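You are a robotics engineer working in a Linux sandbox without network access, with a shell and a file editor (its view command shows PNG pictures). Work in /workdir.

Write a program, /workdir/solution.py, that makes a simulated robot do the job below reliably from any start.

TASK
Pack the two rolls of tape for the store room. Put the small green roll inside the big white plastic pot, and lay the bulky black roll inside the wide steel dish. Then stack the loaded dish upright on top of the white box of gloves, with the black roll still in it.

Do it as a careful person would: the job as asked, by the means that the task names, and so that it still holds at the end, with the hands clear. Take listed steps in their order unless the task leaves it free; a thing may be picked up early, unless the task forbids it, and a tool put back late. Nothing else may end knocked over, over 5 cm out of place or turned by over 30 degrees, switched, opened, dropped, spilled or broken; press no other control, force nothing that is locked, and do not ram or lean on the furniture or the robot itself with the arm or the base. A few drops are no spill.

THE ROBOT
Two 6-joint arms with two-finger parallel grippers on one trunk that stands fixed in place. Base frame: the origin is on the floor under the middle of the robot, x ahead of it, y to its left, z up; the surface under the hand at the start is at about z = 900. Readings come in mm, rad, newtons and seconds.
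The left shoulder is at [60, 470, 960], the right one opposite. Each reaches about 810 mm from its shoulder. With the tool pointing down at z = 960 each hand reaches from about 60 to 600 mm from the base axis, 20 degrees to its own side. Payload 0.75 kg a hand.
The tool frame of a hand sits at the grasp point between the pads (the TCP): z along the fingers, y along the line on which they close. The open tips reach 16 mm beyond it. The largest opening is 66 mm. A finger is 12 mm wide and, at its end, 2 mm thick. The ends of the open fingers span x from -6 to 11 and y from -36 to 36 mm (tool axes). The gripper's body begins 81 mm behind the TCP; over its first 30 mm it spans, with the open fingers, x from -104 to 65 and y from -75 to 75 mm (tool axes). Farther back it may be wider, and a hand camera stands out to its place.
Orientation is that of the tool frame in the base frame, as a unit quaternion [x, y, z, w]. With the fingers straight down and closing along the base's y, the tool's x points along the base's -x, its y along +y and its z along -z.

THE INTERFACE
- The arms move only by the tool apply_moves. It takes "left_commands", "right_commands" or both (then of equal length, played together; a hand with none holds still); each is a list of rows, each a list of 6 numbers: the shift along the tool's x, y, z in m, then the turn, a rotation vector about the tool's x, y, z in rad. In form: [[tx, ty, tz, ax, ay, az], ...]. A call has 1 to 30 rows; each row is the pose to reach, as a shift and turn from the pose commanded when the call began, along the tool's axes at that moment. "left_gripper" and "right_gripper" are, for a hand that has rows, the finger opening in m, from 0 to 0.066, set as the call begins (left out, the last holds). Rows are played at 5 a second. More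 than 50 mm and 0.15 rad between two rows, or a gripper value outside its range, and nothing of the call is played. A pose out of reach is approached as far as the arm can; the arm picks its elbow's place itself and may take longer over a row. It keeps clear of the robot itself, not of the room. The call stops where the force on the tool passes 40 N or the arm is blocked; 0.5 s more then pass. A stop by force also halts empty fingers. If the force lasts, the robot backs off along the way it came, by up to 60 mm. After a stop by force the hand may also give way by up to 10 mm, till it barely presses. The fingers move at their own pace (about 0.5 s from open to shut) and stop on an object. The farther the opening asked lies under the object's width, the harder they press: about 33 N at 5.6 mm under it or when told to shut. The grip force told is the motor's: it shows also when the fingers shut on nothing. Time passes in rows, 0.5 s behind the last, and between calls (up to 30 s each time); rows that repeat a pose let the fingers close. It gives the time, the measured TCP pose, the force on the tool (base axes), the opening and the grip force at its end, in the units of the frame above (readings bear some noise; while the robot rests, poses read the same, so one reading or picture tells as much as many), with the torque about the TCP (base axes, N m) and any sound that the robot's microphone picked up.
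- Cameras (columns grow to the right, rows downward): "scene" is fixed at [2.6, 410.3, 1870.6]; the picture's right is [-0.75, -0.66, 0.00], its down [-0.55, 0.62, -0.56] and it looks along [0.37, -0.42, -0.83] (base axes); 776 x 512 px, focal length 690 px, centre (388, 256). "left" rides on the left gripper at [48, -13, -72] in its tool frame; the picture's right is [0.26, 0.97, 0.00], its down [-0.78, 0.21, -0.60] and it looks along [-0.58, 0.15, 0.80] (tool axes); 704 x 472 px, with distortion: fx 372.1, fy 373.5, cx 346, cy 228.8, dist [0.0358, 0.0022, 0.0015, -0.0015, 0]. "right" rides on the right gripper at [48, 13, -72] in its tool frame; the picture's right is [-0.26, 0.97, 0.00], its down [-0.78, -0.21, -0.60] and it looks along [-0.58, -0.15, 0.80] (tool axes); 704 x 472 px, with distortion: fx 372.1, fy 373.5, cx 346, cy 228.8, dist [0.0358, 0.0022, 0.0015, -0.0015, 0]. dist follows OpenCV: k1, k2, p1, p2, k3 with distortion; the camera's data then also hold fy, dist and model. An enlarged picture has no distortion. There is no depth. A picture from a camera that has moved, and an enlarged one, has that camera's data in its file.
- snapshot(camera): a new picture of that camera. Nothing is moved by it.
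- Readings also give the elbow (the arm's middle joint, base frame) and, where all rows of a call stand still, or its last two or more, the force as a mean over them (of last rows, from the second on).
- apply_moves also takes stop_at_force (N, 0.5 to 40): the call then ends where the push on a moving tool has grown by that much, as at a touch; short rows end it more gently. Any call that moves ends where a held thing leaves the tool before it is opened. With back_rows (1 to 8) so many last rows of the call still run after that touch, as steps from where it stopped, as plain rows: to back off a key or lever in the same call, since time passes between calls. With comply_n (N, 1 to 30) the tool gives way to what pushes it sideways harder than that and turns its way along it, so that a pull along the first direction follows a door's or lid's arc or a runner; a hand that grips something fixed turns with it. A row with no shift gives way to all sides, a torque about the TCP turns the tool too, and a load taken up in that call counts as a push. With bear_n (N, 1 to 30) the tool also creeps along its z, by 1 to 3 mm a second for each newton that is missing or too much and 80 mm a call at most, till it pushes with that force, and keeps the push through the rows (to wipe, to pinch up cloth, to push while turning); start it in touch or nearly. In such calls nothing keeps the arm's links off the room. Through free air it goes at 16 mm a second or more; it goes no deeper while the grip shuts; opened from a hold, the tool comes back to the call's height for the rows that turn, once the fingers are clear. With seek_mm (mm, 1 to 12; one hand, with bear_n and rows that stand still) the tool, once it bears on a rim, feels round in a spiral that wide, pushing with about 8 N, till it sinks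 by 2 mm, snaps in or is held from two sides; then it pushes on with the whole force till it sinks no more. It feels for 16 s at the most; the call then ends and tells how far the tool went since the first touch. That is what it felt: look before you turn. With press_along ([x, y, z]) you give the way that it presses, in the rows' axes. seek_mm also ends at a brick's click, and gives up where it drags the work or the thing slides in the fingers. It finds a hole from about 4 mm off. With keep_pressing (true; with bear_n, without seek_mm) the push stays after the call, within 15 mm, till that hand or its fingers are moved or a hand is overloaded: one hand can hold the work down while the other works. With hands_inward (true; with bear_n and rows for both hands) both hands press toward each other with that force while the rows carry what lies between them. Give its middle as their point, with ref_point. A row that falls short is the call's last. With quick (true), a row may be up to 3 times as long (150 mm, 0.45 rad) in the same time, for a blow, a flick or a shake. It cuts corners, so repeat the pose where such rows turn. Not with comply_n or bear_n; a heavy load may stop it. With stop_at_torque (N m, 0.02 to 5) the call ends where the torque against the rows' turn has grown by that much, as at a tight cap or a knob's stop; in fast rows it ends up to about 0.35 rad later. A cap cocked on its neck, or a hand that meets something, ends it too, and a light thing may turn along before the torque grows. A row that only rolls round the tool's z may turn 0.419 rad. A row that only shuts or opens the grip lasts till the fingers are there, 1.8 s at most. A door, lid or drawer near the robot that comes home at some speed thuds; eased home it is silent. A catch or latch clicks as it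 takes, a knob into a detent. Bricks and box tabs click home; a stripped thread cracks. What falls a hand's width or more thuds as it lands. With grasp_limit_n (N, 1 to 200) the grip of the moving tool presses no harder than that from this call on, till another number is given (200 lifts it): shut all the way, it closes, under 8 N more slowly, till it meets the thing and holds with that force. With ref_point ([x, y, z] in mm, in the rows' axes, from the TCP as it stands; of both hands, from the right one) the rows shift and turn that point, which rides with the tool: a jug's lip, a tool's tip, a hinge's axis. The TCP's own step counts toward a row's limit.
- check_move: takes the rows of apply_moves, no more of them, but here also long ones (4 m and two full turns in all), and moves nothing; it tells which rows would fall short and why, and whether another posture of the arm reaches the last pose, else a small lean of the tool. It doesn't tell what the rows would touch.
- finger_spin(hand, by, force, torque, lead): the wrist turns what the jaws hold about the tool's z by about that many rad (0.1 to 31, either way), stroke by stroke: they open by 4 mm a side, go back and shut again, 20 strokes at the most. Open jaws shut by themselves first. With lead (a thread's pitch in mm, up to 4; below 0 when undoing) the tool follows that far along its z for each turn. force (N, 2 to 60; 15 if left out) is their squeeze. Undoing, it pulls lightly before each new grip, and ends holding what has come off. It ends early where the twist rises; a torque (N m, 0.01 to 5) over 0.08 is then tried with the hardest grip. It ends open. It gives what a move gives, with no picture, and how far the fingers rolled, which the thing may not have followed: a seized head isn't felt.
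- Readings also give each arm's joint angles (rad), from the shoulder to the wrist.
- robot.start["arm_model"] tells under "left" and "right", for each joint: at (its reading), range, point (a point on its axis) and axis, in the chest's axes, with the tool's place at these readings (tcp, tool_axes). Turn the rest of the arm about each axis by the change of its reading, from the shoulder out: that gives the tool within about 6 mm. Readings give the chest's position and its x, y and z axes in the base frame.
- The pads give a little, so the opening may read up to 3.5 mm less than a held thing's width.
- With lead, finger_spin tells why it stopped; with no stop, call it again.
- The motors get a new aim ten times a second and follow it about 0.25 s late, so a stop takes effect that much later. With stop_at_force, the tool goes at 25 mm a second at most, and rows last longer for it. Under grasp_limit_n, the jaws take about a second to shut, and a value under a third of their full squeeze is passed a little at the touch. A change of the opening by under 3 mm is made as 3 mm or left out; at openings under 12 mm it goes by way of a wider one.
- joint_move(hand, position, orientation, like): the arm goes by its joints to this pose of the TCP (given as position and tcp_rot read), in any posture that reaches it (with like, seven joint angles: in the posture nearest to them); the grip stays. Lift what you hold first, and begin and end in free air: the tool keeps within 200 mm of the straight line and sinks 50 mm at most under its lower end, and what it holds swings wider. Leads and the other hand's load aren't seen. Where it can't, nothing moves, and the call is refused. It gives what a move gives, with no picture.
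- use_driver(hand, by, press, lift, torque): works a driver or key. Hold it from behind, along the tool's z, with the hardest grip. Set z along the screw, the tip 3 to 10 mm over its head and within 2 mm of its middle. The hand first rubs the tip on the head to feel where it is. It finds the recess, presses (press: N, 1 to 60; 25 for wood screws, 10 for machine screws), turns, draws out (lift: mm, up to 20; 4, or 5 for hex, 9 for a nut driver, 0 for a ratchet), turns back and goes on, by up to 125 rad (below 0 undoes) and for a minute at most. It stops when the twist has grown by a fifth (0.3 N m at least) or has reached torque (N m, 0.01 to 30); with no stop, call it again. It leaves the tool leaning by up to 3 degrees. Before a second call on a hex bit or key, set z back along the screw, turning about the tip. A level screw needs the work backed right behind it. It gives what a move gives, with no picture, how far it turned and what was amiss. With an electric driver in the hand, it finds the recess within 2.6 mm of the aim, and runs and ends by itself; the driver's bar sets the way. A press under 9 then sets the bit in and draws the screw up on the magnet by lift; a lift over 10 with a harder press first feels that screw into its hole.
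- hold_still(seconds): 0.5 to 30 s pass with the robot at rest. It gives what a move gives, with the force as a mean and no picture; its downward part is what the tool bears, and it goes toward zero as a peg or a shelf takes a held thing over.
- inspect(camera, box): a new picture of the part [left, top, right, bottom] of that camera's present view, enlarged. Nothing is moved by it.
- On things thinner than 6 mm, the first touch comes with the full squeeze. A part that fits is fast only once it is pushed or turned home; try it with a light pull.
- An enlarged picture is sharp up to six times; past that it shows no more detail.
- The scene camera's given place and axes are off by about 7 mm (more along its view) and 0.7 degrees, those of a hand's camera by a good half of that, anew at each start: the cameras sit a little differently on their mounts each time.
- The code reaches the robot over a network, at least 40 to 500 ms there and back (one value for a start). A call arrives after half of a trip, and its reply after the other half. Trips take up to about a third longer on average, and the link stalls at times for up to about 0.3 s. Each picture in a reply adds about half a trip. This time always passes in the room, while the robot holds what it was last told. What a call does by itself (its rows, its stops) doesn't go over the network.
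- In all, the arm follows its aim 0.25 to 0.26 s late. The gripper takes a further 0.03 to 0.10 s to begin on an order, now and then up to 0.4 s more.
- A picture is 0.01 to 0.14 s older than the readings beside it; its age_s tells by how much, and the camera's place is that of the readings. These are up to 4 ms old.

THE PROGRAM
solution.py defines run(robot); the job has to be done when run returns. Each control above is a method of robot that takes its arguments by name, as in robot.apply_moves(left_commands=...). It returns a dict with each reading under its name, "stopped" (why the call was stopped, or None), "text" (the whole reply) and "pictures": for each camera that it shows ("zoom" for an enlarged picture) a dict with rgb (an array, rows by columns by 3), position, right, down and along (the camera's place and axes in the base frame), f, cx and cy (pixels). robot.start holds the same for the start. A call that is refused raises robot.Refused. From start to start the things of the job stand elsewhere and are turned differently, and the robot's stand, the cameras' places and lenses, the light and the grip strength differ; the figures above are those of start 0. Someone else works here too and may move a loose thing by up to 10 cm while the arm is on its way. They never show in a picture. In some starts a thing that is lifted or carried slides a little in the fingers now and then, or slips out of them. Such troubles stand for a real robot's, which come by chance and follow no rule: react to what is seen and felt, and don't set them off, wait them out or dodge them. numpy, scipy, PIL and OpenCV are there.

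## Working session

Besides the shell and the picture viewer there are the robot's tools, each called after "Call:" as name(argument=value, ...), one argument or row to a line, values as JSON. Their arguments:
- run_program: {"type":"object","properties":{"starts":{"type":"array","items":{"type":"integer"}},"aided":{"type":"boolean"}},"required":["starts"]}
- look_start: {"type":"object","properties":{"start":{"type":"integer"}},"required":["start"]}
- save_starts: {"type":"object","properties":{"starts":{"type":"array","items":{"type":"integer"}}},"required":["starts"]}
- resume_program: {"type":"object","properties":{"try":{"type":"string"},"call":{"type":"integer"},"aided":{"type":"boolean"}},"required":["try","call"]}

Start 0 reads:
t: 0.0
left_position: [300.0, 469.6, 1158.0]
left_tcp_rot: [0.0, 1.0, 0.0, -0.003]
left_ft_force: [-0.4, 0.6, 0.8]
left_wrist_torque: [0.02, 0.05, 0.0]
left_finger_gap: 66.1
left_grip_force: 0.1
left_joint angles: [0.003, -0.337, 0.0, 1.585, 0.0, 1.899, 0.002]
left_elbow: [17.1, 470.1, 1263.0]
right_position: [300.5, -469.9, 1158.3]
right_tcp_rot: [0.001, 1.0, 0.001, -0.003]
right_ft_force: [-0.4, 0.3, 0.1]
right_wrist_torque: [-0.01, 0.05, -0.01]
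right_finger_gap: 66.1
right_grip_force: 0.1
right_joint angles: [0.0, -0.337, 0.0, 1.585, 0.002, 1.901, 0.002]
right_elbow: [17.0, -470.0, 1263.1]
chest position: [0.0, -0.0, 960.2]
chest axes: [[1.0, 0.0, 0.0], [0.0, 1.0, 0.0], [0.0, 0.0, 1.0]]
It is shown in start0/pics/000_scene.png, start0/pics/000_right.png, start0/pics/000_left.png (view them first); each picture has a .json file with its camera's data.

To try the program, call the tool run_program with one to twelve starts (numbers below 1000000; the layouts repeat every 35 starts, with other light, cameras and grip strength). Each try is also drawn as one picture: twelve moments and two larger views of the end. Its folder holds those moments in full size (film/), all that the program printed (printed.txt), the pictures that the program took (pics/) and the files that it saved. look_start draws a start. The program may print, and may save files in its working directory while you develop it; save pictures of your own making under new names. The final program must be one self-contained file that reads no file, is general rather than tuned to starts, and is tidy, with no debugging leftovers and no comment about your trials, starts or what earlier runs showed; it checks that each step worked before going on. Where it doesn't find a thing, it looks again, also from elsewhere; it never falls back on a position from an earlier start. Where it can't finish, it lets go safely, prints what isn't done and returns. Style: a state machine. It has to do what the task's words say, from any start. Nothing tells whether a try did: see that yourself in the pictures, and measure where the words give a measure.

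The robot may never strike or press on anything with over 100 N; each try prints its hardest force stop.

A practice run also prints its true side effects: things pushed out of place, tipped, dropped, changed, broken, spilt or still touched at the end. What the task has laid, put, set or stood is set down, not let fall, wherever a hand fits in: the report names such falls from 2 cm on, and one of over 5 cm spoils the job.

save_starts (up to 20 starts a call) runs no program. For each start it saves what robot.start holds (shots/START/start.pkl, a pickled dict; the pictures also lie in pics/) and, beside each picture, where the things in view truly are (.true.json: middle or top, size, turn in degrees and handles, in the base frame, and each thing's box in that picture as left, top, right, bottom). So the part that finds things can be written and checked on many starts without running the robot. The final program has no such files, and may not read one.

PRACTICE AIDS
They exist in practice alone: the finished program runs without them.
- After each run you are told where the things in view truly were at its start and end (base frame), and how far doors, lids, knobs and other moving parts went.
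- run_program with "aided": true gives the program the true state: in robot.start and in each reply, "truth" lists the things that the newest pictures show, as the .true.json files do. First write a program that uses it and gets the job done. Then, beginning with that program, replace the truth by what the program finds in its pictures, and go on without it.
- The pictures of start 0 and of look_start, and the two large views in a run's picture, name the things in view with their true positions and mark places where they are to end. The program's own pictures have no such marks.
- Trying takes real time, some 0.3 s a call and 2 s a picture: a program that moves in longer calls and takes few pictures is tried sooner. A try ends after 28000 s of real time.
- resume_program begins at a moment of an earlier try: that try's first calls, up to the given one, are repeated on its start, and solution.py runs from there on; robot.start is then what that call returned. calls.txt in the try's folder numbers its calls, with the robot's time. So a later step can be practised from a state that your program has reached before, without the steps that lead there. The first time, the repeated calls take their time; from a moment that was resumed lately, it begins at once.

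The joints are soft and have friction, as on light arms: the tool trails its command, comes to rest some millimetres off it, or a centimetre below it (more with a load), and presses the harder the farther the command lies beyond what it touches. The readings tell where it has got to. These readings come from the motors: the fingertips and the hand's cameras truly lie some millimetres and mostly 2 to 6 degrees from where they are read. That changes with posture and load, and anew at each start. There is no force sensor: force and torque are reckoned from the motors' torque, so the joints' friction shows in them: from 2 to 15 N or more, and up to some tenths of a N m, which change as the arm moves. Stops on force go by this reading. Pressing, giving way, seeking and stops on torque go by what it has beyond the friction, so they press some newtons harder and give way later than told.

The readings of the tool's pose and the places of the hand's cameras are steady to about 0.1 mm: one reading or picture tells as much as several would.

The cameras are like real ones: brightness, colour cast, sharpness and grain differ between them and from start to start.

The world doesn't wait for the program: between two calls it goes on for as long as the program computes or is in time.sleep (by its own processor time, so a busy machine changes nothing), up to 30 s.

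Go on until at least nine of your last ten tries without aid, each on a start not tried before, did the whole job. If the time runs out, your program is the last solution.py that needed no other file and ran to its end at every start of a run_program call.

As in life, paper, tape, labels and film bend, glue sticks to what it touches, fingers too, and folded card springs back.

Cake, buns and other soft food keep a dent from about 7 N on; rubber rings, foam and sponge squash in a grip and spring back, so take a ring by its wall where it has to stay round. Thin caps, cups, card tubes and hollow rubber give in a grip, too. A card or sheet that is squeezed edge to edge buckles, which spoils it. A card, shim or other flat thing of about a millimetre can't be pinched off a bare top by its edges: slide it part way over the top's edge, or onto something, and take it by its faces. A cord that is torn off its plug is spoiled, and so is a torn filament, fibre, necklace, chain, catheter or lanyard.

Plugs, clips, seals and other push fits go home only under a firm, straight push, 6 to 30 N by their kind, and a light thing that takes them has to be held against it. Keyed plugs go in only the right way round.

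```bash
cd /workdir; ls -laR . | head -50; cat start0/pics/*.json; nproc; free -g; python3 -c "import cv2, scipy, numpy, sys; print(cv2.__version__, scipy.__version__, numpy.__version__, sys.version)"; pip list 2>/dev/null
```

```text
.:
total 16
drwxr-xr-x  4 agent agent 4096 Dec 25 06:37 .
drwxr-xr-x 22 root  root  4096 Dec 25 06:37 ..
drwxr-xr-x  2 agent agent 4096 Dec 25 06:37 pics
drwxr-xr-x  3 agent agent 4096 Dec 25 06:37 start0

./pics:
total 8
drwxr-xr-x 2 agent agent 4096 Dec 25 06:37 .
drwxr-xr-x 4 agent agent 4096 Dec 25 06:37 ..

./start0:
total 12
drwxr-xr-x 3 agent agent 4096 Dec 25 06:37 .
drwxr-xr-x 4 agent agent 4096 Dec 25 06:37 ..
drwxr-xr-x 2 agent agent 4096 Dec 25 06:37 pics

./start0/pics:
total 1444
drwxr-xr-x 2 agent agent   4096 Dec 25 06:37 .
drwxr-xr-x 3 agent agent   4096 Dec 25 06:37 ..
-rw-r--r-- 1 agent agent    274 Jan  1  1970 000_left.json
-rw-r--r-- 1 agent agent 473028 Jan  1  1970 000_left.png
-rw-r--r-- 1 agent agent    276 Jan  1  1970 000_right.json
-rw-r--r-- 1 agent agent 462135 Jan  1  1970 000_right.png
-rw-r--r-- 1 agent agent    194 Jan  1  1970 000_scene.json
-rw-r--r-- 1 agent agent 517224 Jan  1  1970 000_scene.png
{"position": [252.0, 456.6, 1231.2], "right": [-0.2559, 0.9667, 0.0013], "down": [0.7787, 0.2054, 0.5928], "along": [0.5728, 0.1528, -0.8053], "f": 372.1, "cx": 346.0, "cy": 228.8, "fy": 373.5, "dist": [0.0358, 0.0022, 0.0015, -0.0015, 0], "model": "radial", "age_s": 0.027}{"position": [253.1, -456.3, 1229.8], "right": [0.2591, 0.9658, -0.0011], "down": [0.7775, -0.2079, 0.5935], "along": [0.573, -0.1545, -0.8048], "f": 372.1, "cx": 346.0, "cy": 228.8, "fy": 373.5, "dist": [0.0358, 0.0022, 0.0015, -0.0015, 0], "model": "radial", "age_s": 0.033}{"position": [2.6, 410.3, 1870.6], "right": [-0.7495, -0.662, 0.0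], "down": [-0.5498, 0.6225, -0.5569], "along": [0.3687, -0.4174, -0.8306], "f": 689.9, "cx": 388.0, "cy": 256.0, "age_s": 0.101}2
               total        used        free      shared  buff/cache   available
Mem:               3           0           3           0           0           3
Swap:              0           0           0
4.12.0 1.16.1 2.3.5 3.13.15 (main, Aug  5 2026, 12:25:43) [GCC 15.3.0]
```

View /workdir/start0/pics/000_scene.png

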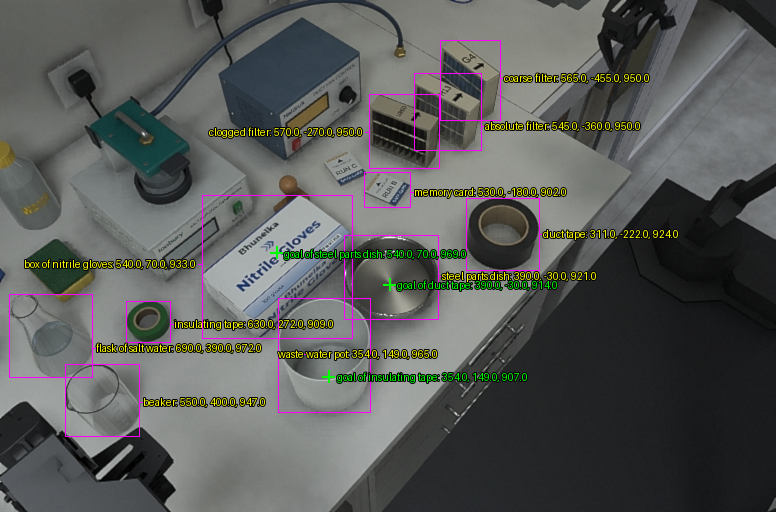

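View /workdir/start0/pics/000_right.png

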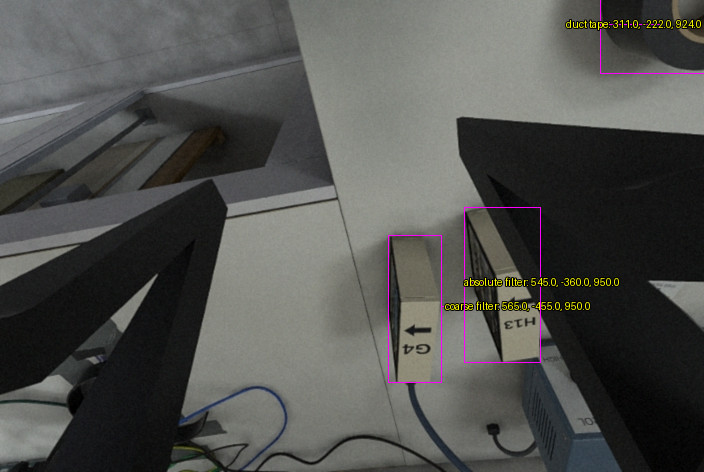

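View /workdir/start0/pics/000_left.png

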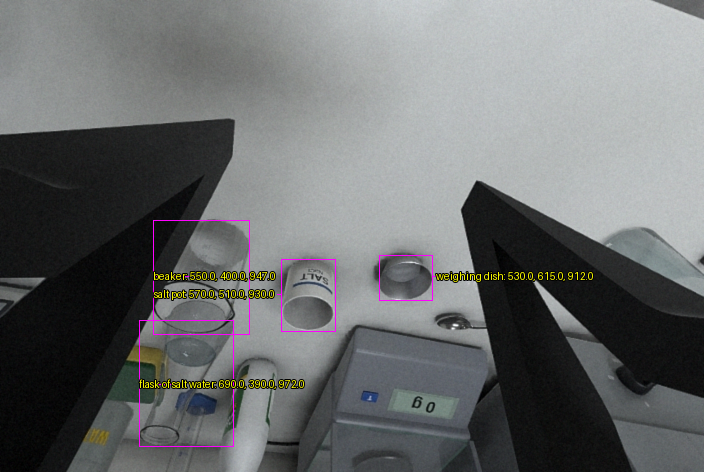

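Call:
save_starts(
  starts=[0,1,2,3,4,5,6,7,8,9,10,11,12,13,14,15,16,17,18,19],
)

```text
shots/0: start.pkl, pics/000_scene.true.json, pics/000_right.true.json, pics/000_left.true.json
shots/1: start.pkl, pics/000_scene.true.json, pics/000_right.true.json, pics/000_left.true.json
shots/2: start.pkl, pics/000_scene.true.json, pics/000_right.true.json, pics/000_left.true.json
shots/3: start.pkl, pics/000_scene.true.json, pics/000_right.true.json, pics/000_left.true.json
shots/4: start.pkl, pics/000_scene.true.json, pics/000_right.true.json, pics/000_left.true.json
shots/5: start.pkl, pics/000_scene.true.json, pics/000_right.true.json, pics/000_left.true.json
shots/6: start.pkl, pics/000_scene.true.json, pics/000_right.true.json, pics/000_left.true.json
shots/7: start.pkl, pics/000_scene.true.json, pics/000_right.true.json, pics/000_left.true.json
shots/8: start.pkl, pics/000_scene.true.json, pics/000_right.true.json, pics/000_left.true.json
shots/9: start.pkl, pics/000_scene.true.json, pics/000_right.true.json, pics/000_left.true.json
shots/10: start.pkl, pics/000_scene.true.json, pics/000_right.true.json, pics/000_left.true.json
shots/11: start.pkl, pics/000_scene.true.json, pics/000_right.true.json, pics/000_left.true.json
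shots/12: start.pkl, pics/000_scene.true.json, pics/000_right.true.json, pics/000_left.true.json
shots/13: start.pkl, pics/000_scene.true.json, pics/000_right.true.json, pics/000_left.true.json
shots/14: start.pkl, pics/000_scene.true.json, pics/000_right.true.json, pics/000_left.true.json
shots/15: start.pkl, pics/000_scene.true.json, pics/000_right.true.json, pics/000_left.true.json
shots/16: start.pkl, pics/000_scene.true.json, pics/000_right.true.json, pics/000_left.true.json
shots/17: start.pkl, pics/000_scene.true.json, pics/000_right.true.json, pics/000_left.true.json
shots/18: start.pkl, pics/000_scene.true.json, pics/000_right.true.json, pics/000_left.true.json
shots/19: start.pkl, pics/000_scene.true.json, pics/000_right.true.json, pics/000_left.true.json
```

```bash
cd /workdir; ls -R shots/0; cat shots/0/pics/000_scene.true.json; python3 -c "
import pickle
d=pickle.load(open('shots/0/start.pkl','rb'))
for k,v in d.items():
    if k=='pictures':
        for c,p in v.items(): print(c,{a:(b if a!='rgb' else b.shape) for a,b in p.items()})
    else: print(k,repr(v))
"
```

```text
shots/0:
pics
start.pkl

shots/0/pics:
000_left.json
000_left.png
000_left.true.json
000_right.json
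000_right.png
000_right.true.json
000_scene.json
000_scene.png
000_scene.true.json
{"time_s": 0.0, "things": [{"name": "insulating tape", "centre": [630.0, 272.0, 909.0], "size": [62.0, 62.0, 19.0], "yaw": -135.0, "tilt": 0, "foot_top_z": [900.0, 919.0], "box": [126, 301, 170, 342]}, {"name": "waste water pot", "centre": [354.0, 149.0, 965.0], "size": [124.0, 121.0, 130.0], "yaw": 116.0, "tilt": 0, "foot_top_z": [900.0, 1030.0], "box": [278, 298, 370, 412]}, {"name": "duct tape", "centre": [311.0, -222.0, 924.0], "size": [115.0, 115.0, 48.0], "yaw": -86.0, "tilt": 0, "foot_top_z": [900.0, 948.0], "box": [466, 198, 539, 270]}, {"name": "parts dish", "top": [390.0, -30.0, 914.0], "size": [94.0, 94.0], "yaw": -90.0}, {"name": "steel parts dish", "centre": [390.0, -30.0, 921.0], "size": [150.0, 146.0, 42.0], "yaw": -90.0, "tilt": 0, "foot_top_z": [900.0, 942.0], "box": [344, 235, 438, 319]}, {"name": "box of nitrile gloves", "centre": [540.0, 70.0, 933.0], "size": [215.0, 122.0, 66.0], "yaw": -90.0, "tilt": 0, "foot_top_z": [900.0, 966.0], "box": [202, 195, 352, 338]}, {"name": "coarse filter", "centre": [565.0, -455.0, 950.0], "size": [36.0, 120.0, 100.0], "yaw": -99.0, "tilt": 0, "foot_top_z": [900.0, 1000.0], "box": [440, 40, 500, 120]}, {"name": "beaker", "centre": [550.0, 400.0, 947.0], "size": [75.0, 71.0, 95.0], "yaw": -90.0, "tilt": 0, "foot_top_z": [900.0, 995.0], "box": [65, 364, 139, 436]}, {"name": "absolute filter", "centre": [545.0, -360.0, 950.0], "size": [36.0, 120.0, 100.0], "yaw": -86.0, "tilt": 0, "foot_top_z": [900.0, 1000.0], "box": [414, 73, 481, 150]}, {"name": "salt pot", "centre": [570.0, 510.0, 930.0], "size": [58.0, 57.0, 60.0], "yaw": -90.0, "tilt": 0, "foot_top_z": [900.0, 960.0]}, {"name": "weighing dish", "centre": [530.0, 615.0, 912.0], "size":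 [62.0, 60.0, 23.0], "yaw": -90.0, "tilt": 0, "foot_top_z": [900.0, 923.0]}, {"name": "clogged filter", "centre": [570.0, -270.0, 950.0], "size": [36.0, 120.0, 100.0], "yaw": -77.0, "tilt": 0, "foot_top_z": [900.0, 1000.0], "box": [369, 94, 439, 168]}, {"name": "flask of salt water", "centre": [690.0, 390.0, 972.0], "size": [84.0, 84.0, 145.0], "yaw": -90.0, "tilt": 0, "foot_top_z": [900.0, 1045.0], "box": [9, 294, 92, 377]}, {"name": "memory card", "centre": [530.0, -180.0, 902.0], "size": [54.0, 64.0, 5.0], "yaw": -78.0, "tilt": 0, "foot_top_z": [900.0, 905.0], "box": [364, 172, 410, 207]}]}stopped None
text 't: 0.0\nleft_position: [300.0, 469.6, 1158.0]\nleft_tcp_rot: [0.0, 1.0, 0.0, -0.003]\nleft_ft_force: [-0.4, 0.6, 0.8]\nleft_wrist_torque: [0.02, 0.05, 0.0]\nleft_finger_gap: 66.1\nleft_grip_force: 0.1\nleft_joint angles: [0.003, -0.337, 0.0, 1.585, 0.0, 1.899, 0.002]\nleft_elbow: [17.1, 470.1, 1263.0]\nright_position: [300.5, -469.9, 1158.3]\nright_tcp_rot: [0.001, 1.0, 0.001, -0.003]\nright_ft_force: [-0.4, 0.3, 0.1]\nright_wrist_torque: [-0.01, 0.05, -0.01]\nright_finger_gap: 66.1\nright_grip_force: 0.1\nright_joint angles: [0.0, -0.337, 0.0, 1.585, 0.002, 1.901, 0.002]\nright_elbow: [17.0, -470.0, 1263.1]\nchest position: [0.0, -0.0, 960.2]\nchest axes: [[1.0, 0.0, 0.0], [0.0, 1.0, 0.0], [0.0, 0.0, 1.0]]'
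t 0.0
left_position [300.0, 469.6, 1158.0]
left_tcp_rot [0.0, 1.0, 0.0, -0.003]
left_ft_force [-0.4, 0.6, 0.8]
left_wrist_torque [0.02, 0.05, 0.0]
left_finger_gap 66.1
left_grip_force 0.1
left_joint angles [0.003, -0.337, 0.0, 1.585, 0.0, 1.899, 0.002]
left_elbow [17.1, 470.1, 1263.0]
right_position [300.5, -469.9, 1158.3]
right_tcp_rot [0.001, 1.0, 0.001, -0.003]
right_ft_force [-0.4, 0.3, 0.1]
right_wrist_torque [-0.01, 0.05, -0.01]
right_finger_gap 66.1
right_grip_force 0.1
right_joint angles [0.0, -0.337, 0.0, 1.585, 0.002, 1.901, 0.002]
right_elbow [17.0, -470.0, 1263.1]
chest position [0.0, -0.0, 960.2]
chest axes [[1.0, 0.0, 0.0], [0.0, 1.0, 0.0], [0.0, 0.0, 1.0]]
scene {'position': array([   2.6,  410.3, 1870.6]), 'right': array([-0.7495, -0.662 ,  0.    ]), 'down': array([-0.5498,  0.6225, -0.5569]), 'along': array([ 0.3687, -0.4174, -0.8306]), 'f': 689.9, 'cx': 388.0, 'cy': 256.0, 'age_s': 0.101, 'rgb': (512, 776, 3)}
right {'position': array([ 253.1, -456.3, 1229.8]), 'right': array([ 0.2591,  0.9658, -0.0011]), 'down': array([ 0.7775, -0.2079,  0.5935]), 'along': array([ 0.573 , -0.1545, -0.8048]), 'f': 372.1, 'cx': 346.0, 'cy': 228.8, 'fy': 373.5, 'dist': array([ 0.0358,  0.0022,  0.0015, -0.0015,  0.    ]), 'model': 'radial', 'age_s': 0.033, 'rgb': (472, 704, 3)}
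left {'position': array([ 252. ,  456.6, 1231.2]), 'right': array([-0.2559,  0.9667,  0.0013]), 'down': array([0.7787, 0.2054, 0.5928]), 'along': array([ 0.5728,  0.1528, -0.8053]), 'f': 372.1, 'cx': 346.0, 'cy': 228.8, 'fy': 373.5, 'dist': array([ 0.0358,  0.0022,  0.0015, -0.0015,  0.    ]), 'model': 'radial', 'age_s': 0.027, 'rgb': (472, 704, 3)}
arm_model {'left': {'at': [0.00262, -0.33685, 0.0, 1.58546, -0.00087, 1.89979, 0.00175], 'range': [[-3.05433, 3.05433], [-1.81514, 1.22173], [0.0, 0.0], [0.03491, 3.10669], [-3.05433, 3.05433], [-1.8326, 2.19911], [-3.05433, 3.05433]], 'point': [[60.0, 470.0, -48.1], [60.0, 470.0, 0.0], [60.0, 470.0, 0.0], [17.0, 470.1, 302.8], [206.8, 469.6, 366.1], [301.6, 469.4, 397.8], [300.9, 469.4, 293.1]], 'axis': [[0.0, 0.0, -1.0], [0.0026, 1.0, 0.0], [0.0, 0.0, 0.0], [0.0026, 1.0, 0.0], [-0.9486, 0.0025, -0.3166], [0.0024, 1.0, 0.0008], [0.0069, -0.0008, 1.0]], 'slides': [False, False, False, False, False, False, False], 'tcp': [300.3, 469.5, 198.1], 'tool_axes': [[-1.0, -0.0003, 0.0061], [-0.0003, 1.0, 0.0008], [-0.0061, 0.0008, -1.0]]}, 'right': {'at': [0.00017, -0.33667, 0.0, 1.58389, 0.00087, 1.89979, 0.00227], 'range': [[-3.05433, 3.05433], [-1.81514, 1.22173], [0.0, 0.0], [0.03491, 3.10669], [-3.05433, 3.05433], [-1.8326, 2.19911], [-3.05433, 3.05433]], 'point': [[60.0, -470.0, -48.0], [60.0, -470.0, 0.0], [60.0, -470.0, 0.0], [17.1, -470.0, 302.8], [206.7, -470.0, 366.4], [301.5, -470.0, 398.2], [301.0, -469.9, 293.5]], 'axis': [[0.0, 0.0, 1.0], [-0.0001, 1.0, 0.0], [0.0, 0.0, 0.0], [-0.0001, 1.0, 0.0], [0.9481, 0.0001, 0.3179], [-0.0004, 1.0, 0.0009], [-0.0055, 0.0009, -1.0]], 'slides': [False, False, False, False, False, False, False], 'tcp': [300.5, -469.8, 198.5], 'tool_axes': [[-1.0, 0.0026, 0.0047], [0.0026, 1.0, 0.0009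], [-0.0047, 0.0009, -1.0]]}}
```

Call:
save_starts(
  starts=[20,21,22,23,24,25,26,27,28,29,30,31,32,33,34],
)

```text
shots/20: start.pkl, pics/000_scene.true.json, pics/000_right.true.json, pics/000_left.true.json
shots/21: start.pkl, pics/000_scene.true.json, pics/000_right.true.json, pics/000_left.true.json
shots/22: start.pkl, pics/000_scene.true.json, pics/000_right.true.json, pics/000_left.true.json
shots/23: start.pkl, pics/000_scene.true.json, pics/000_right.true.json, pics/000_left.true.json
shots/24: start.pkl, pics/000_scene.true.json, pics/000_right.true.json, pics/000_left.true.json
shots/25: start.pkl, pics/000_scene.true.json, pics/000_right.true.json, pics/000_left.true.json
shots/26: start.pkl, pics/000_scene.true.json, pics/000_right.true.json, pics/000_left.true.json
shots/27: start.pkl, pics/000_scene.true.json, pics/000_right.true.json, pics/000_left.true.json
shots/28: start.pkl, pics/000_scene.true.json, pics/000_right.true.json, pics/000_left.true.json
shots/29: start.pkl, pics/000_scene.true.json, pics/000_right.true.json, pics/000_left.true.json
shots/30: start.pkl, pics/000_scene.true.json, pics/000_right.true.json, pics/000_left.true.json
shots/31: start.pkl, pics/000_scene.true.json, pics/000_right.true.json, pics/000_left.true.json
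shots/32: start.pkl, pics/000_scene.true.json, pics/000_right.true.json, pics/000_left.true.json
shots/33: start.pkl, pics/000_scene.true.json, pics/000_right.true.json, pics/000_left.true.json
shots/34: start.pkl, pics/000_scene.true.json, pics/000_right.true.json, pics/000_left.true.json
```

```bash
cd /workdir; mkdir -p dev view; cat > dev/tab.py <<'E'
import json,pickle,numpy as np,cv2
names=['insulating tape','waste water pot','duct tape','steel parts dish','box of nitrile gloves']
for s in range(35):
    t=json.load(open(f'shots/{s}/pics/000_scene.true.json'))['things']
    d=pickle.load(open(f'shots/{s}/start.pkl','rb'))
    T={x['name']:x for x in t}
    print(s,' | '.join((f"{T[n]['centre']} {T[n]['size']} {T[n]['yaw']:.0f}".replace('.0','') if n in T else 'NONE') for n in names))
print()
for s in range(35):
    t=json.load(open(f'shots/{s}/pics/000_scene.true.json'))['things']
    d=pickle.load(open(f'shots/{s}/start.pkl','rb'))
    p=d['pictures']['scene']
    print(s,p['position'],p['along'],p['f'],p['rgb'].shape,d['left_position'],d['right_position'],d['chest position'],[x['name'] for x in t if x['name'] not in names])
ims=[cv2.imread(f'shots/{s}/pics/000_scene.png') for s in range(35)]
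for k in range(0,35,6):
    g=[cv2.resize(i,(776,512)) for i in ims[k:k+6]]
    while len(g)<6:g.append(np.zeros_like(g[0]))
    cv2.imwrite(f'view/m{k}.png',np.vstack([np.hstack(g[i:i+2]) for i in (0,2,4)]))
E
python3 dev/tab.py
```

```text
0 [630, 272, 909] [62, 62, 19] -135 | [354, 149, 965] [124, 121, 130] 116 | [311, -222, 924] [115, 115, 48] -86 | [390, -30, 921] [150, 146, 42] -90 | [540, 70, 933] [215, 122, 66] -90
1 [596, 307, 909] [62, 62, 19] 6 | [446, 262, 965] [124, 121, 130] -7 | [297, -221, 924] [115, 115, 48] -43 | [361, -14, 921] [150, 146, 42] 124 | [540, 70, 933] [215, 122, 66] -90
2 [435, 306, 909] [62, 62, 19] 162 | [289, 227, 965] [124, 121, 130] 8 | [315, -313, 924] [115, 115, 48] -7 | [311, -38, 921] [150, 146, 42] -32 | [540, 70, 933] [215, 122, 66] -90
3 [457, 373, 909] [62, 62, 19] -62 | [303, 209, 965] [124, 121, 130] -26 | [304, -313, 924] [115, 115, 48] -96 | [355, -65, 921] [150, 146, 42] 42 | [540, 70, 933] [215, 122, 66] -90
4 [609, 161, 909] [62, 62, 19] -177 | [354, 132, 965] [124, 121, 130] -168 | [333, -289, 924] [115, 115, 48] -162 | [367, -104, 921] [150, 146, 42] 93 | [540, -30, 933] [215, 122, 66] -90
5 [639, 170, 909] [62, 62, 19] 48 | [306, 145, 965] [124, 121, 130] -136 | [349, -350, 924] [115, 115, 48] -171 | [308, -55, 921] [150, 146, 42] -13 | [540, -30, 933] [215, 122, 66] -90
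6 [453, 320, 909] [62, 62, 19] -52 | [347, 104, 965] [124, 121, 130] 5 | [362, -282, 924] [115, 115, 48] -35 | [305, -68, 921] [150, 146, 42] -8 | [568, 85, 933] [215, 122, 66] -83
7 [408, 299, 909] [62, 62, 19] 132 | [376, 159, 965] [124, 121, 130] 154 | [398, -273, 924] [115, 115, 48] 166 | [357, -79, 921] [150, 146, 42] 34 | [540, 70, 933] [215, 122, 66] -90
8 [613, 255, 909] [62, 62, 19] 115 | [391, 271, 965] [124, 121, 130] 44 | [377, -301, 924] [115, 115, 48] -14 | [416, 56, 921] [150, 146, 42] 176 | [640, 70, 933] [215, 122, 66] -90
9 [655, 202, 909] [62, 62, 19] 105 | [363, 143, 965] [124, 121, 130] 74 | [359, -338, 924] [115, 115, 48] 92 | [336, -70, 921] [150, 146, 42] 11 | [590, 20, 933] [215, 122, 66] -90
10 [586, 192, 909] [62, 62, 19] -44 | [312, 84, 965] [124, 121, 130] -107 | [359, -366, 924] [115, 115, 48] -62 | [333, -105, 921] [150, 146, 42] -167 | [532, 17, 933] [215, 122, 66] 88
11 [432, 294, 909] [62, 62, 19] -88 | [289, 177, 965] [124, 121, 130] -149 | [352, -286, 924] [115, 115, 48] 92 | [303, -61, 921] [150, 146, 42] -155 | [529, 56, 933] [215, 122, 66] 92
12 [532, 198, 909] [62, 62, 19] 94 | [354, 190, 965] [124, 121, 130] -149 | [402, -264, 924] [115, 115, 48] -85 | [405, -67, 921] [150, 146, 42] -166 | [590, 20, 933] [215, 122, 66] -90
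13 [528, 178, 909] [62, 62, 19] 162 | [346, 124, 965] [124, 121, 130] 60 | [293, -243, 924] [115, 115, 48] 88 | [361, -70, 921] [150, 146, 42] -111 | [540, -30, 933] [215, 122, 66] -90
14 [470, 308, 909] [62, 62, 19] 153 | [284, 230, 965] [124, 121, 130] -157 | [337, -267, 924] [115, 115, 48] 110 | [326, -19, 921] [150, 146, 42] 155 | [540, 70, 933] [215, 122, 66] -90
15 [437, 273, 909] [62, 62, 19] -59 | [314, 119, 965] [124, 121, 130] 76 | [346, -345, 924] [115, 115, 48] 160 | [313, -84, 921] [150, 146, 42] 73 | [540, 20, 933] [215, 122, 66] -90
16 [464, 148, 909] [62, 62, 19] -167 | [334, 199, 965] [124, 121, 130] 114 | [352, -282, 924] [115, 115, 48] -91 | [361, -22, 921] [150, 146, 42] -134 | [590, 20, 933] [215, 122, 66] -90
17 [609, 269, 909] [62, 62, 19] 137 | [444, 296, 965] [124, 121, 130] 101 | [399, -287, 924] [115, 115, 48] -123 | [357, -63, 921] [150, 146, 42] 37 | [590, 70, 933] [215, 122, 66] -90
18 [575, 187, 909] [62, 62, 19] 6 | [416, 174, 965] [124, 121, 130] -117 | [437, -277, 924] [115, 115, 48] -151 | [337, -93, 921] [150, 146, 42] -176 | [590, 20, 933] [215, 122, 66] -90
19 [411, 249, 909] [62, 62, 19] 148 | [355, 111, 965] [124, 121, 130] 95 | [319, -296, 924] [115, 115, 48] -78 | [337, -90, 921] [150, 146, 42] -84 | [540, -30, 933] [215, 122, 66] -90
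20 [539, 259, 909] [62, 62, 19] 163 | [278, 146, 965] [124, 121, 130] -10 | [374, -293, 924] [115, 115, 48] -77 | [302, -57, 921] [150, 146, 42] 174 | [515, 50, 933] [215, 122, 66] 93
21 [483, 333, 909] [62, 62, 19] 10 | [522, 218, 965] [124, 121, 130] -175 | [320, -296, 924] [115, 115, 48] -105 | [391, -94, 921] [150, 146, 42] 167 | [590, 20, 933] [215, 122, 66] -90
22 [549, 310, 909] [62, 62, 19] -9 | [417, 169, 965] [124, 121, 130] 167 | [438, -355, 924] [115, 115, 48] 17 | [406, -19, 921] [150, 146, 42] 111 | [590, 70, 933] [215, 122, 66] -90
23 [549, 147, 909] [62, 62, 19] 35 | [353, 157, 965] [124, 121, 130] -55 | [332, -366, 924] [115, 115, 48] 169 | [362, -165, 921] [150, 146, 42] 42 | [540, -30, 933] [215, 122, 66] -90
24 [564, 261, 909] [62, 62, 19] 6 | [396, 244, 965] [124, 121, 130] -143 | [321, -255, 924] [115, 115, 48] -8 | [411, -82, 921] [150, 146, 42] 106 | [590, 20, 933] [215, 122, 66] -90
25 [642, 291, 909] [62, 62, 19] -143 | [417, 314, 965] [124, 121, 130] 105 | [418, -268, 924] [115, 115, 48] -52 | [372, 46, 921] [150, 146, 42] 105 | [581, 112, 933] [215, 122, 66] -96
26 [399, 147, 909] [62, 62, 19] 138 | [385, 20, 965] [124, 121, 130] 4 | [379, -448, 924] [115, 115, 48] 53 | [313, -179, 921] [150, 146, 42] 133 | [552, -18, 933] [215, 122, 66] -75
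27 [434, 250, 909] [62, 62, 19] 76 | [364, 64, 965] [124, 121, 130] 32 | [397, -344, 924] [115, 115, 48] 38 | [298, -150, 921] [150, 146, 42] 116 | [532, -57, 933] [215, 122, 66] 89
28 [597, 234, 909] [62, 62, 19] 52 | [345, 147, 965] [124, 121, 130] 38 | [426, -303, 924] [115, 115, 48] 52 | [399, -70, 921] [150, 146, 42] 59 | [590, 20, 933] [215, 122, 66] -90
29 [509, 252, 909] [62, 62, 19] 24 | [346, 197, 965] [124, 121, 130] 134 | [394, -181, 924] [115, 115, 48] -87 | [402, -6, 921] [150, 146, 42] 175 | [568, 0, 933] [215, 122, 66] -90
30 [388, 360, 909] [62, 62, 19] 19 | [348, 199, 965] [124, 121, 130] -126 | [384, -182, 924] [115, 115, 48] 131 | [390, 20, 921] [150, 146, 42] -90 | [540, 120, 933] [215, 122, 66] -90
31 [440, 314, 909] [62, 62, 19] -29 | [276, 240, 965] [124, 121, 130] -22 | [369, -311, 924] [115, 115, 48] 42 | [344, 28, 921] [150, 146, 42] -104 | [568, 130, 933] [215, 122, 66] -79
32 [515, 291, 909] [62, 62, 19] 73 | [445, 140, 965] [124, 121, 130] -71 | [415, -318, 924] [115, 115, 48] -78 | [426, -112, 921] [150, 146, 42] -100 | [640, -30, 933] [215, 122, 66] -90
33 [480, 319, 909] [62, 62, 19] 99 | [428, 196, 965] [124, 121, 130] -13 | [392, -236, 924] [115, 115, 48] -159 | [395, 20, 921] [150, 146, 42] -2 | [590, 70, 933] [215, 122, 66] -90
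34 [439, 377, 909] [62, 62, 19] -119 | [390, 186, 965] [124, 121, 130] 95 | [331, -153, 924] [115, 115, 48] 72 | [390, 20, 921] [150, 146, 42] -90 | [540, 120, 933] [215, 122, 66] -90

0 [   2.6  410.3 1870.6] [ 0.3687 -0.4174 -0.8306] 689.9 (512, 776, 3) [300.0, 469.6, 1158.0] [300.5, -469.9, 1158.3] [0.0, -0.0, 960.2] ['parts dish', 'coarse filter', 'beaker', 'absolute filter', 'salt pot', 'weighing dish', 'clogged filter', 'flask of salt water', 'memory card']
1 [  14.5  -29.  1988.3] [ 0.3358  0.0261 -0.9416] 587.6 (512, 776, 3) [300.4, 470.3, 1158.1] [300.3, -470.3, 1158.6] [0.1, -0.2, 960.0] ['parts dish', 'coarse filter', 'beaker', 'absolute filter', 'salt pot', 'weighing dish', 'clogged filter', 'flask of salt water', 'memory card']
2 [ -87.9   43.4 2329.5] [ 0.308  -0.0293 -0.9509] 703.4 (512, 776, 3) [300.7, 469.8, 1158.1] [300.7, -470.6, 1158.6] [0.1, 0.0, 960.0] ['parts dish', 'coarse filter', 'beaker', 'absolute filter', 'salt pot', 'weighing dish', 'clogged filter', 'memory card', 'flask of salt water']
3 [-135.8 -125.2 2308.6] [ 0.3321  0.0838 -0.9395] 703.4 (512, 776, 3) [300.6, 469.9, 1157.6] [300.2, -470.1, 1158.3] [-0.0, 0.1, 959.9] ['parts dish', 'coarse filter', 'beaker', 'absolute filter', 'salt pot', 'weighing dish', 'clogged filter', 'memory card', 'flask of salt water']
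4 [  48.5   66.2 1994.6] [ 0.3157 -0.062  -0.9468] 593.1 (512, 776, 3) [300.7, 469.9, 1157.6] [300.6, -470.2, 1158.6] [-0.2, -0.1, 960.0] ['parts dish', 'absolute filter', 'weighing dish', 'coarse filter', 'clogged filter', 'salt pot', 'beaker', 'spare jar', 'memory card', 'stirring spoon']
5 [-110.9 -501.9 1736.3] [ 0.444   0.5354 -0.7184] 574.5 (512, 776, 3) [300.2, 469.7, 1158.4] [300.3, -469.8, 1158.4] [0.1, -0.0, 960.0] ['parts dish', 'absolute filter', 'weighing dish', 'coarse filter', 'clogged filter', 'salt pot', 'beaker', 'spare jar', 'memory card', 'stirring spoon']
6 [  16.8 -145.6 1976. ] [ 0.3271  0.1308 -0.9359] 622.5 (512, 776, 3) [300.5, 469.9, 1157.7] [300.6, -470.5, 1158.4] [-0.0, 0.1, 959.9] ['parts dish', 'absolute filter', 'coarse filter', 'weighing dish', 'beaker', 'salt pot', 'clogged filter', 'spare jar', 'memory card', 'stirring spoon']
7 [  39.   -21.7 1992.8] [ 0.328   0.0209 -0.9444] 586.2 (512, 776, 3) [300.8, 470.5, 1158.2] [300.3, -470.4, 1158.6] [0.1, -0.0, 960.0] ['parts dish', 'coarse filter', 'beaker', 'absolute filter', 'salt pot', 'weighing dish', 'clogged filter', 'memory card', 'flask of salt water']
8 [-115.2  551.  2154.1] [ 0.3592 -0.4213 -0.8327] 703.4 (512, 776, 3) [300.3, 470.2, 1158.1] [300.6, -470.1, 1158.4] [0.2, -0.1, 960.0] ['parts dish', 'absolute filter', 'beaker', 'coarse filter', 'weighing dish', 'salt pot']
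9 [ -78.  -480.4 1769.5] [ 0.4416  0.5037 -0.7425] 578.5 (512, 776, 3) [300.3, 470.4, 1157.7] [300.5, -469.8, 1158.1] [0.1, -0.0, 959.9] ['parts dish', 'absolute filter', 'coarse filter', 'weighing dish', 'beaker', 'salt pot', 'clogged filter', 'spare jar', 'memory card']
10 [-131.2 -136.7 2317.7] [ 0.3628  0.101  -0.9264] 703.4 (512, 776, 3) [300.0, 470.2, 1158.3] [300.4, -470.0, 1158.4] [0.0, -0.1, 959.9] ['parts dish', 'absolute filter', 'weighing dish', 'coarse filter', 'clogged filter', 'salt pot', 'beaker', 'spare jar', 'memory card', 'stirring spoon']
11 [ 209.2  -60.1 2038.2] [ 0.0218  0.0822 -0.9964] 506.9 (512, 776, 3) [300.1, 470.2, 1158.6] [300.5, -470.3, 1158.1] [0.1, 0.1, 960.0] ['parts dish', 'absolute filter', 'coarse filter', 'beaker', 'weighing dish', 'salt pot', 'clogged filter', 'memory card', 'spare jar', 'stirring spoon']
12 [ -40.4   53.4 2334.9] [ 0.2695 -0.1099 -0.9567] 703.4 (512, 776, 3) [300.5, 469.9, 1157.5] [300.2, -469.9, 1158.1] [0.1, 0.1, 960.2] ['parts dish', 'absolute filter', 'coarse filter', 'weighing dish', 'beaker', 'salt pot', 'clogged filter', 'spare jar']
13 [  36.6  -23.5 2002.3] [ 0.2801  0.02   -0.9598] 590.4 (512, 776, 3) [300.5, 470.1, 1158.3] [300.7, -470.3, 1158.1] [0.0, 0.2, 960.1] ['parts dish', 'absolute filter', 'weighing dish', 'coarse filter', 'clogged filter', 'salt pot', 'beaker', 'spare jar', 'memory card', 'stirring spoon']
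14 [  17.6  170.7 1980.7] [ 0.2741 -0.1308 -0.9528] 656.5 (512, 776, 3) [300.5, 470.1, 1158.0] [300.3, -469.9, 1158.1] [0.1, 0.1, 959.9] ['parts dish', 'coarse filter', 'beaker', 'absolute filter', 'salt pot', 'weighing dish', 'clogged filter']
15 [ -56.9  534.  1765.9] [ 0.3845 -0.5814 -0.717 ] 667.2 (512, 776, 3) [300.5, 470.1, 1157.7] [300.4, -470.5, 1158.5] [0.2, -0.1, 960.1] ['parts dish', 'absolute filter', 'coarse filter', 'weighing dish', 'beaker', 'salt pot', 'clogged filter', 'memory card', 'spare jar', 'stirring spoon']
16 [ -39.3 -550.2 1745.5] [ 0.3904  0.5804 -0.7146] 545.2 (512, 776, 3) [300.4, 470.2, 1157.4] [300.6, -470.1, 1158.3] [0.1, 0.0, 960.0] ['parts dish', 'absolute filter', 'coarse filter', 'weighing dish', 'beaker', 'salt pot', 'clogged filter', 'spare jar', 'memory card']
17 [  84.3 -194.3 1978. ] [ 0.2744  0.2309 -0.9335] 491.6 (512, 776, 3) [295.2, 196.8, 1217.5] [300.6, -470.0, 1158.0] [0.1, -0.1, 960.0] ['parts dish', 'coarse filter', 'absolute filter', 'clogged filter']
18 [-1.3000e+00 -5.7250e+02  1.7495e+03] [ 0.3806  0.5846 -0.7165] 530.5 (512, 776, 3) [300.3, 469.4, 1158.1] [300.6, -470.0, 1158.5] [-0.2, 0.1, 959.9] ['parts dish', 'absolute filter', 'coarse filter', 'weighing dish', 'beaker', 'salt pot', 'clogged filter', 'spare jar', 'memory card']
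19 [-118.   653.5 2117.6] [ 0.3051 -0.4966 -0.8126] 703.4 (512, 776, 3) [300.0, 469.7, 1158.1] [300.6, -470.1, 1157.7] [-0.0, -0.1, 960.1] ['parts dish', 'absolute filter', 'weighing dish', 'coarse filter', 'clogged filter', 'salt pot', 'beaker', 'spare jar', 'memory card', 'stirring spoon']
20 [ 360.8  -65.9 2045.6] [-0.0532  0.0792 -0.9954] 556.4 (512, 776, 3) [300.6, 469.8, 1158.3] [300.6, -469.5, 1158.3] [0.2, -0.1, 959.9] ['parts dish', 'absolute filter', 'coarse filter', 'weighing dish', 'beaker', 'salt pot', 'clogged filter', 'spare jar', 'memory card', 'stirring spoon']
21 [  -9.6 -504.2 1799.7] [ 0.3863  0.536  -0.7507] 496.7 (512, 776, 3) [300.7, 470.3, 1157.8] [300.2, -470.1, 1158.4] [-0.0, 0.1, 960.1] ['parts dish', 'absolute filter', 'coarse filter', 'weighing dish', 'beaker', 'salt pot', 'clogged filter', 'spare jar', 'memory card']
22 [ -36.2  584.9 2178.7] [ 0.3075 -0.4305 -0.8486] 703.4 (512, 776, 3) [300.3, 470.0, 1158.2] [300.6, -469.7, 1157.8] [0.1, -0.1, 960.1] ['parts dish', 'absolute filter', 'beaker', 'coarse filter', 'salt pot', 'weighing dish', 'clogged filter']
23 [   4.2  114.4 1999.3] [ 0.3485 -0.0983 -0.9321] 635.4 (512, 776, 3) [300.3, 470.0, 1158.2] [293.2, -199.0, 1216.4] [-0.0, 0.0, 959.9] ['parts dish', 'weighing dish', 'salt pot', 'beaker', 'spare jar', 'memory card', 'stirring spoon', 'clogged filter', 'rubber stamp']
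24 [  74.    85.5 2003.2] [ 0.2722 -0.1131 -0.9556] 703.4 (512, 776, 3) [300.2, 469.6, 1157.6] [300.5, -469.9, 1158.3] [-0.1, 0.1, 960.0] ['parts dish', 'absolute filter', 'coarse filter', 'weighing dish', 'beaker', 'salt pot', 'clogged filter', 'spare jar', 'memory card']
25 [-268.3  438.3 2124.8] [ 0.4954 -0.3365 -0.8008] 703.4 (512, 776, 3) [300.3, 470.0, 1158.3] [300.5, -470.2, 1159.0] [0.0, 0.0, 960.2] ['parts dish', 'beaker', 'coarse filter', 'absolute filter', 'salt pot', 'weighing dish']
26 [  -2.9 -152.5 2044.3] [ 0.3422  0.0367 -0.9389] 703.4 (512, 776, 3) [300.4, 470.3, 1157.7] [289.5, -204.4, 1217.8] [0.0, -0.1, 960.0] ['parts dish', 'spare jar', 'weighing dish', 'salt pot', 'stirring spoon', 'ink pad', 'beaker', 'memory card']
27 [ 145.7  353.  2009.6] [ 0.1536 -0.3882 -0.9087] 587.0 (512, 776, 3) [300.7, 470.3, 1158.1] [292.4, -200.7, 1217.2] [0.0, 0.1, 959.8] ['parts dish', 'weighing dish', 'salt pot', 'beaker', 'spare jar', 'memory card', 'stirring spoon', 'clogged filter']
28 [  48.   -56.8 1993. ] [ 0.3636  0.0615 -0.9295] 588.0 (512, 776, 3) [300.5, 469.8, 1158.3] [300.6, -470.1, 1158.3] [0.0, 0.2, 959.9] ['parts dish', 'absolute filter', 'coarse filter', 'weighing dish', 'beaker', 'salt pot', 'clogged filter', 'spare jar', 'memory card']
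29 [  23.2  118.6 1979.6] [ 0.3641 -0.0079 -0.9313] 703.4 (512, 776, 3) [300.3, 470.0, 1157.7] [300.4, -469.8, 1158.6] [-0.1, -0.2, 959.9] ['parts dish', 'beaker', 'absolute filter', 'coarse filter', 'salt pot', 'weighing dish', 'clogged filter']
30 [-177.1  739.8 2001. ] [ 0.3816 -0.5427 -0.7483] 703.4 (512, 776, 3) [283.6, 212.8, 1218.1] [300.6, -470.2, 1158.3] [-0.1, -0.1, 960.1] ['parts dish', 'coarse filter', 'absolute filter', 'clogged filter']
31 [ -98.2 -968.3 1893.3] [ 0.2867  0.7163 -0.6362] 703.4 (512, 776, 3) [274.8, 224.6, 1218.0] [300.4, -469.7, 1159.0] [-0.1, 0.0, 959.9] ['parts dish', 'coarse filter', 'absolute filter', 'clogged filter', 'beaker']
32 [ -61.8  154.1 2302.8] [ 0.3654 -0.1332 -0.9213] 703.4 (512, 776, 3) [300.2, 470.4, 1157.4] [300.3, -470.7, 1158.5] [-0.1, -0.2, 959.8] ['parts dish', 'absolute filter', 'weighing dish', 'coarse filter', 'spare jar', 'clogged filter', 'salt pot', 'beaker']
33 [  48.   430.3 1870.8] [ 0.3304 -0.4432 -0.8333] 703.4 (512, 776, 3) [300.5, 470.1, 1158.0] [300.5, -470.6, 1157.9] [-0.1, 0.0, 960.1] ['parts dish', 'beaker', 'absolute filter', 'coarse filter', 'salt pot', 'weighing dish', 'clogged filter']
34 [  -2.5 -691.9 1629.8] [ 0.3827  0.7243 -0.5735] 588.2 (512, 776, 3) [300.5, 470.4, 1157.7] [300.5, -469.9, 1158.3] [-0.0, 0.0, 959.9] ['parts dish', 'beaker', 'coarse filter', 'absolute filter', 'salt pot', 'weighing dish', 'clogged filter', 'flask of salt water']
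```

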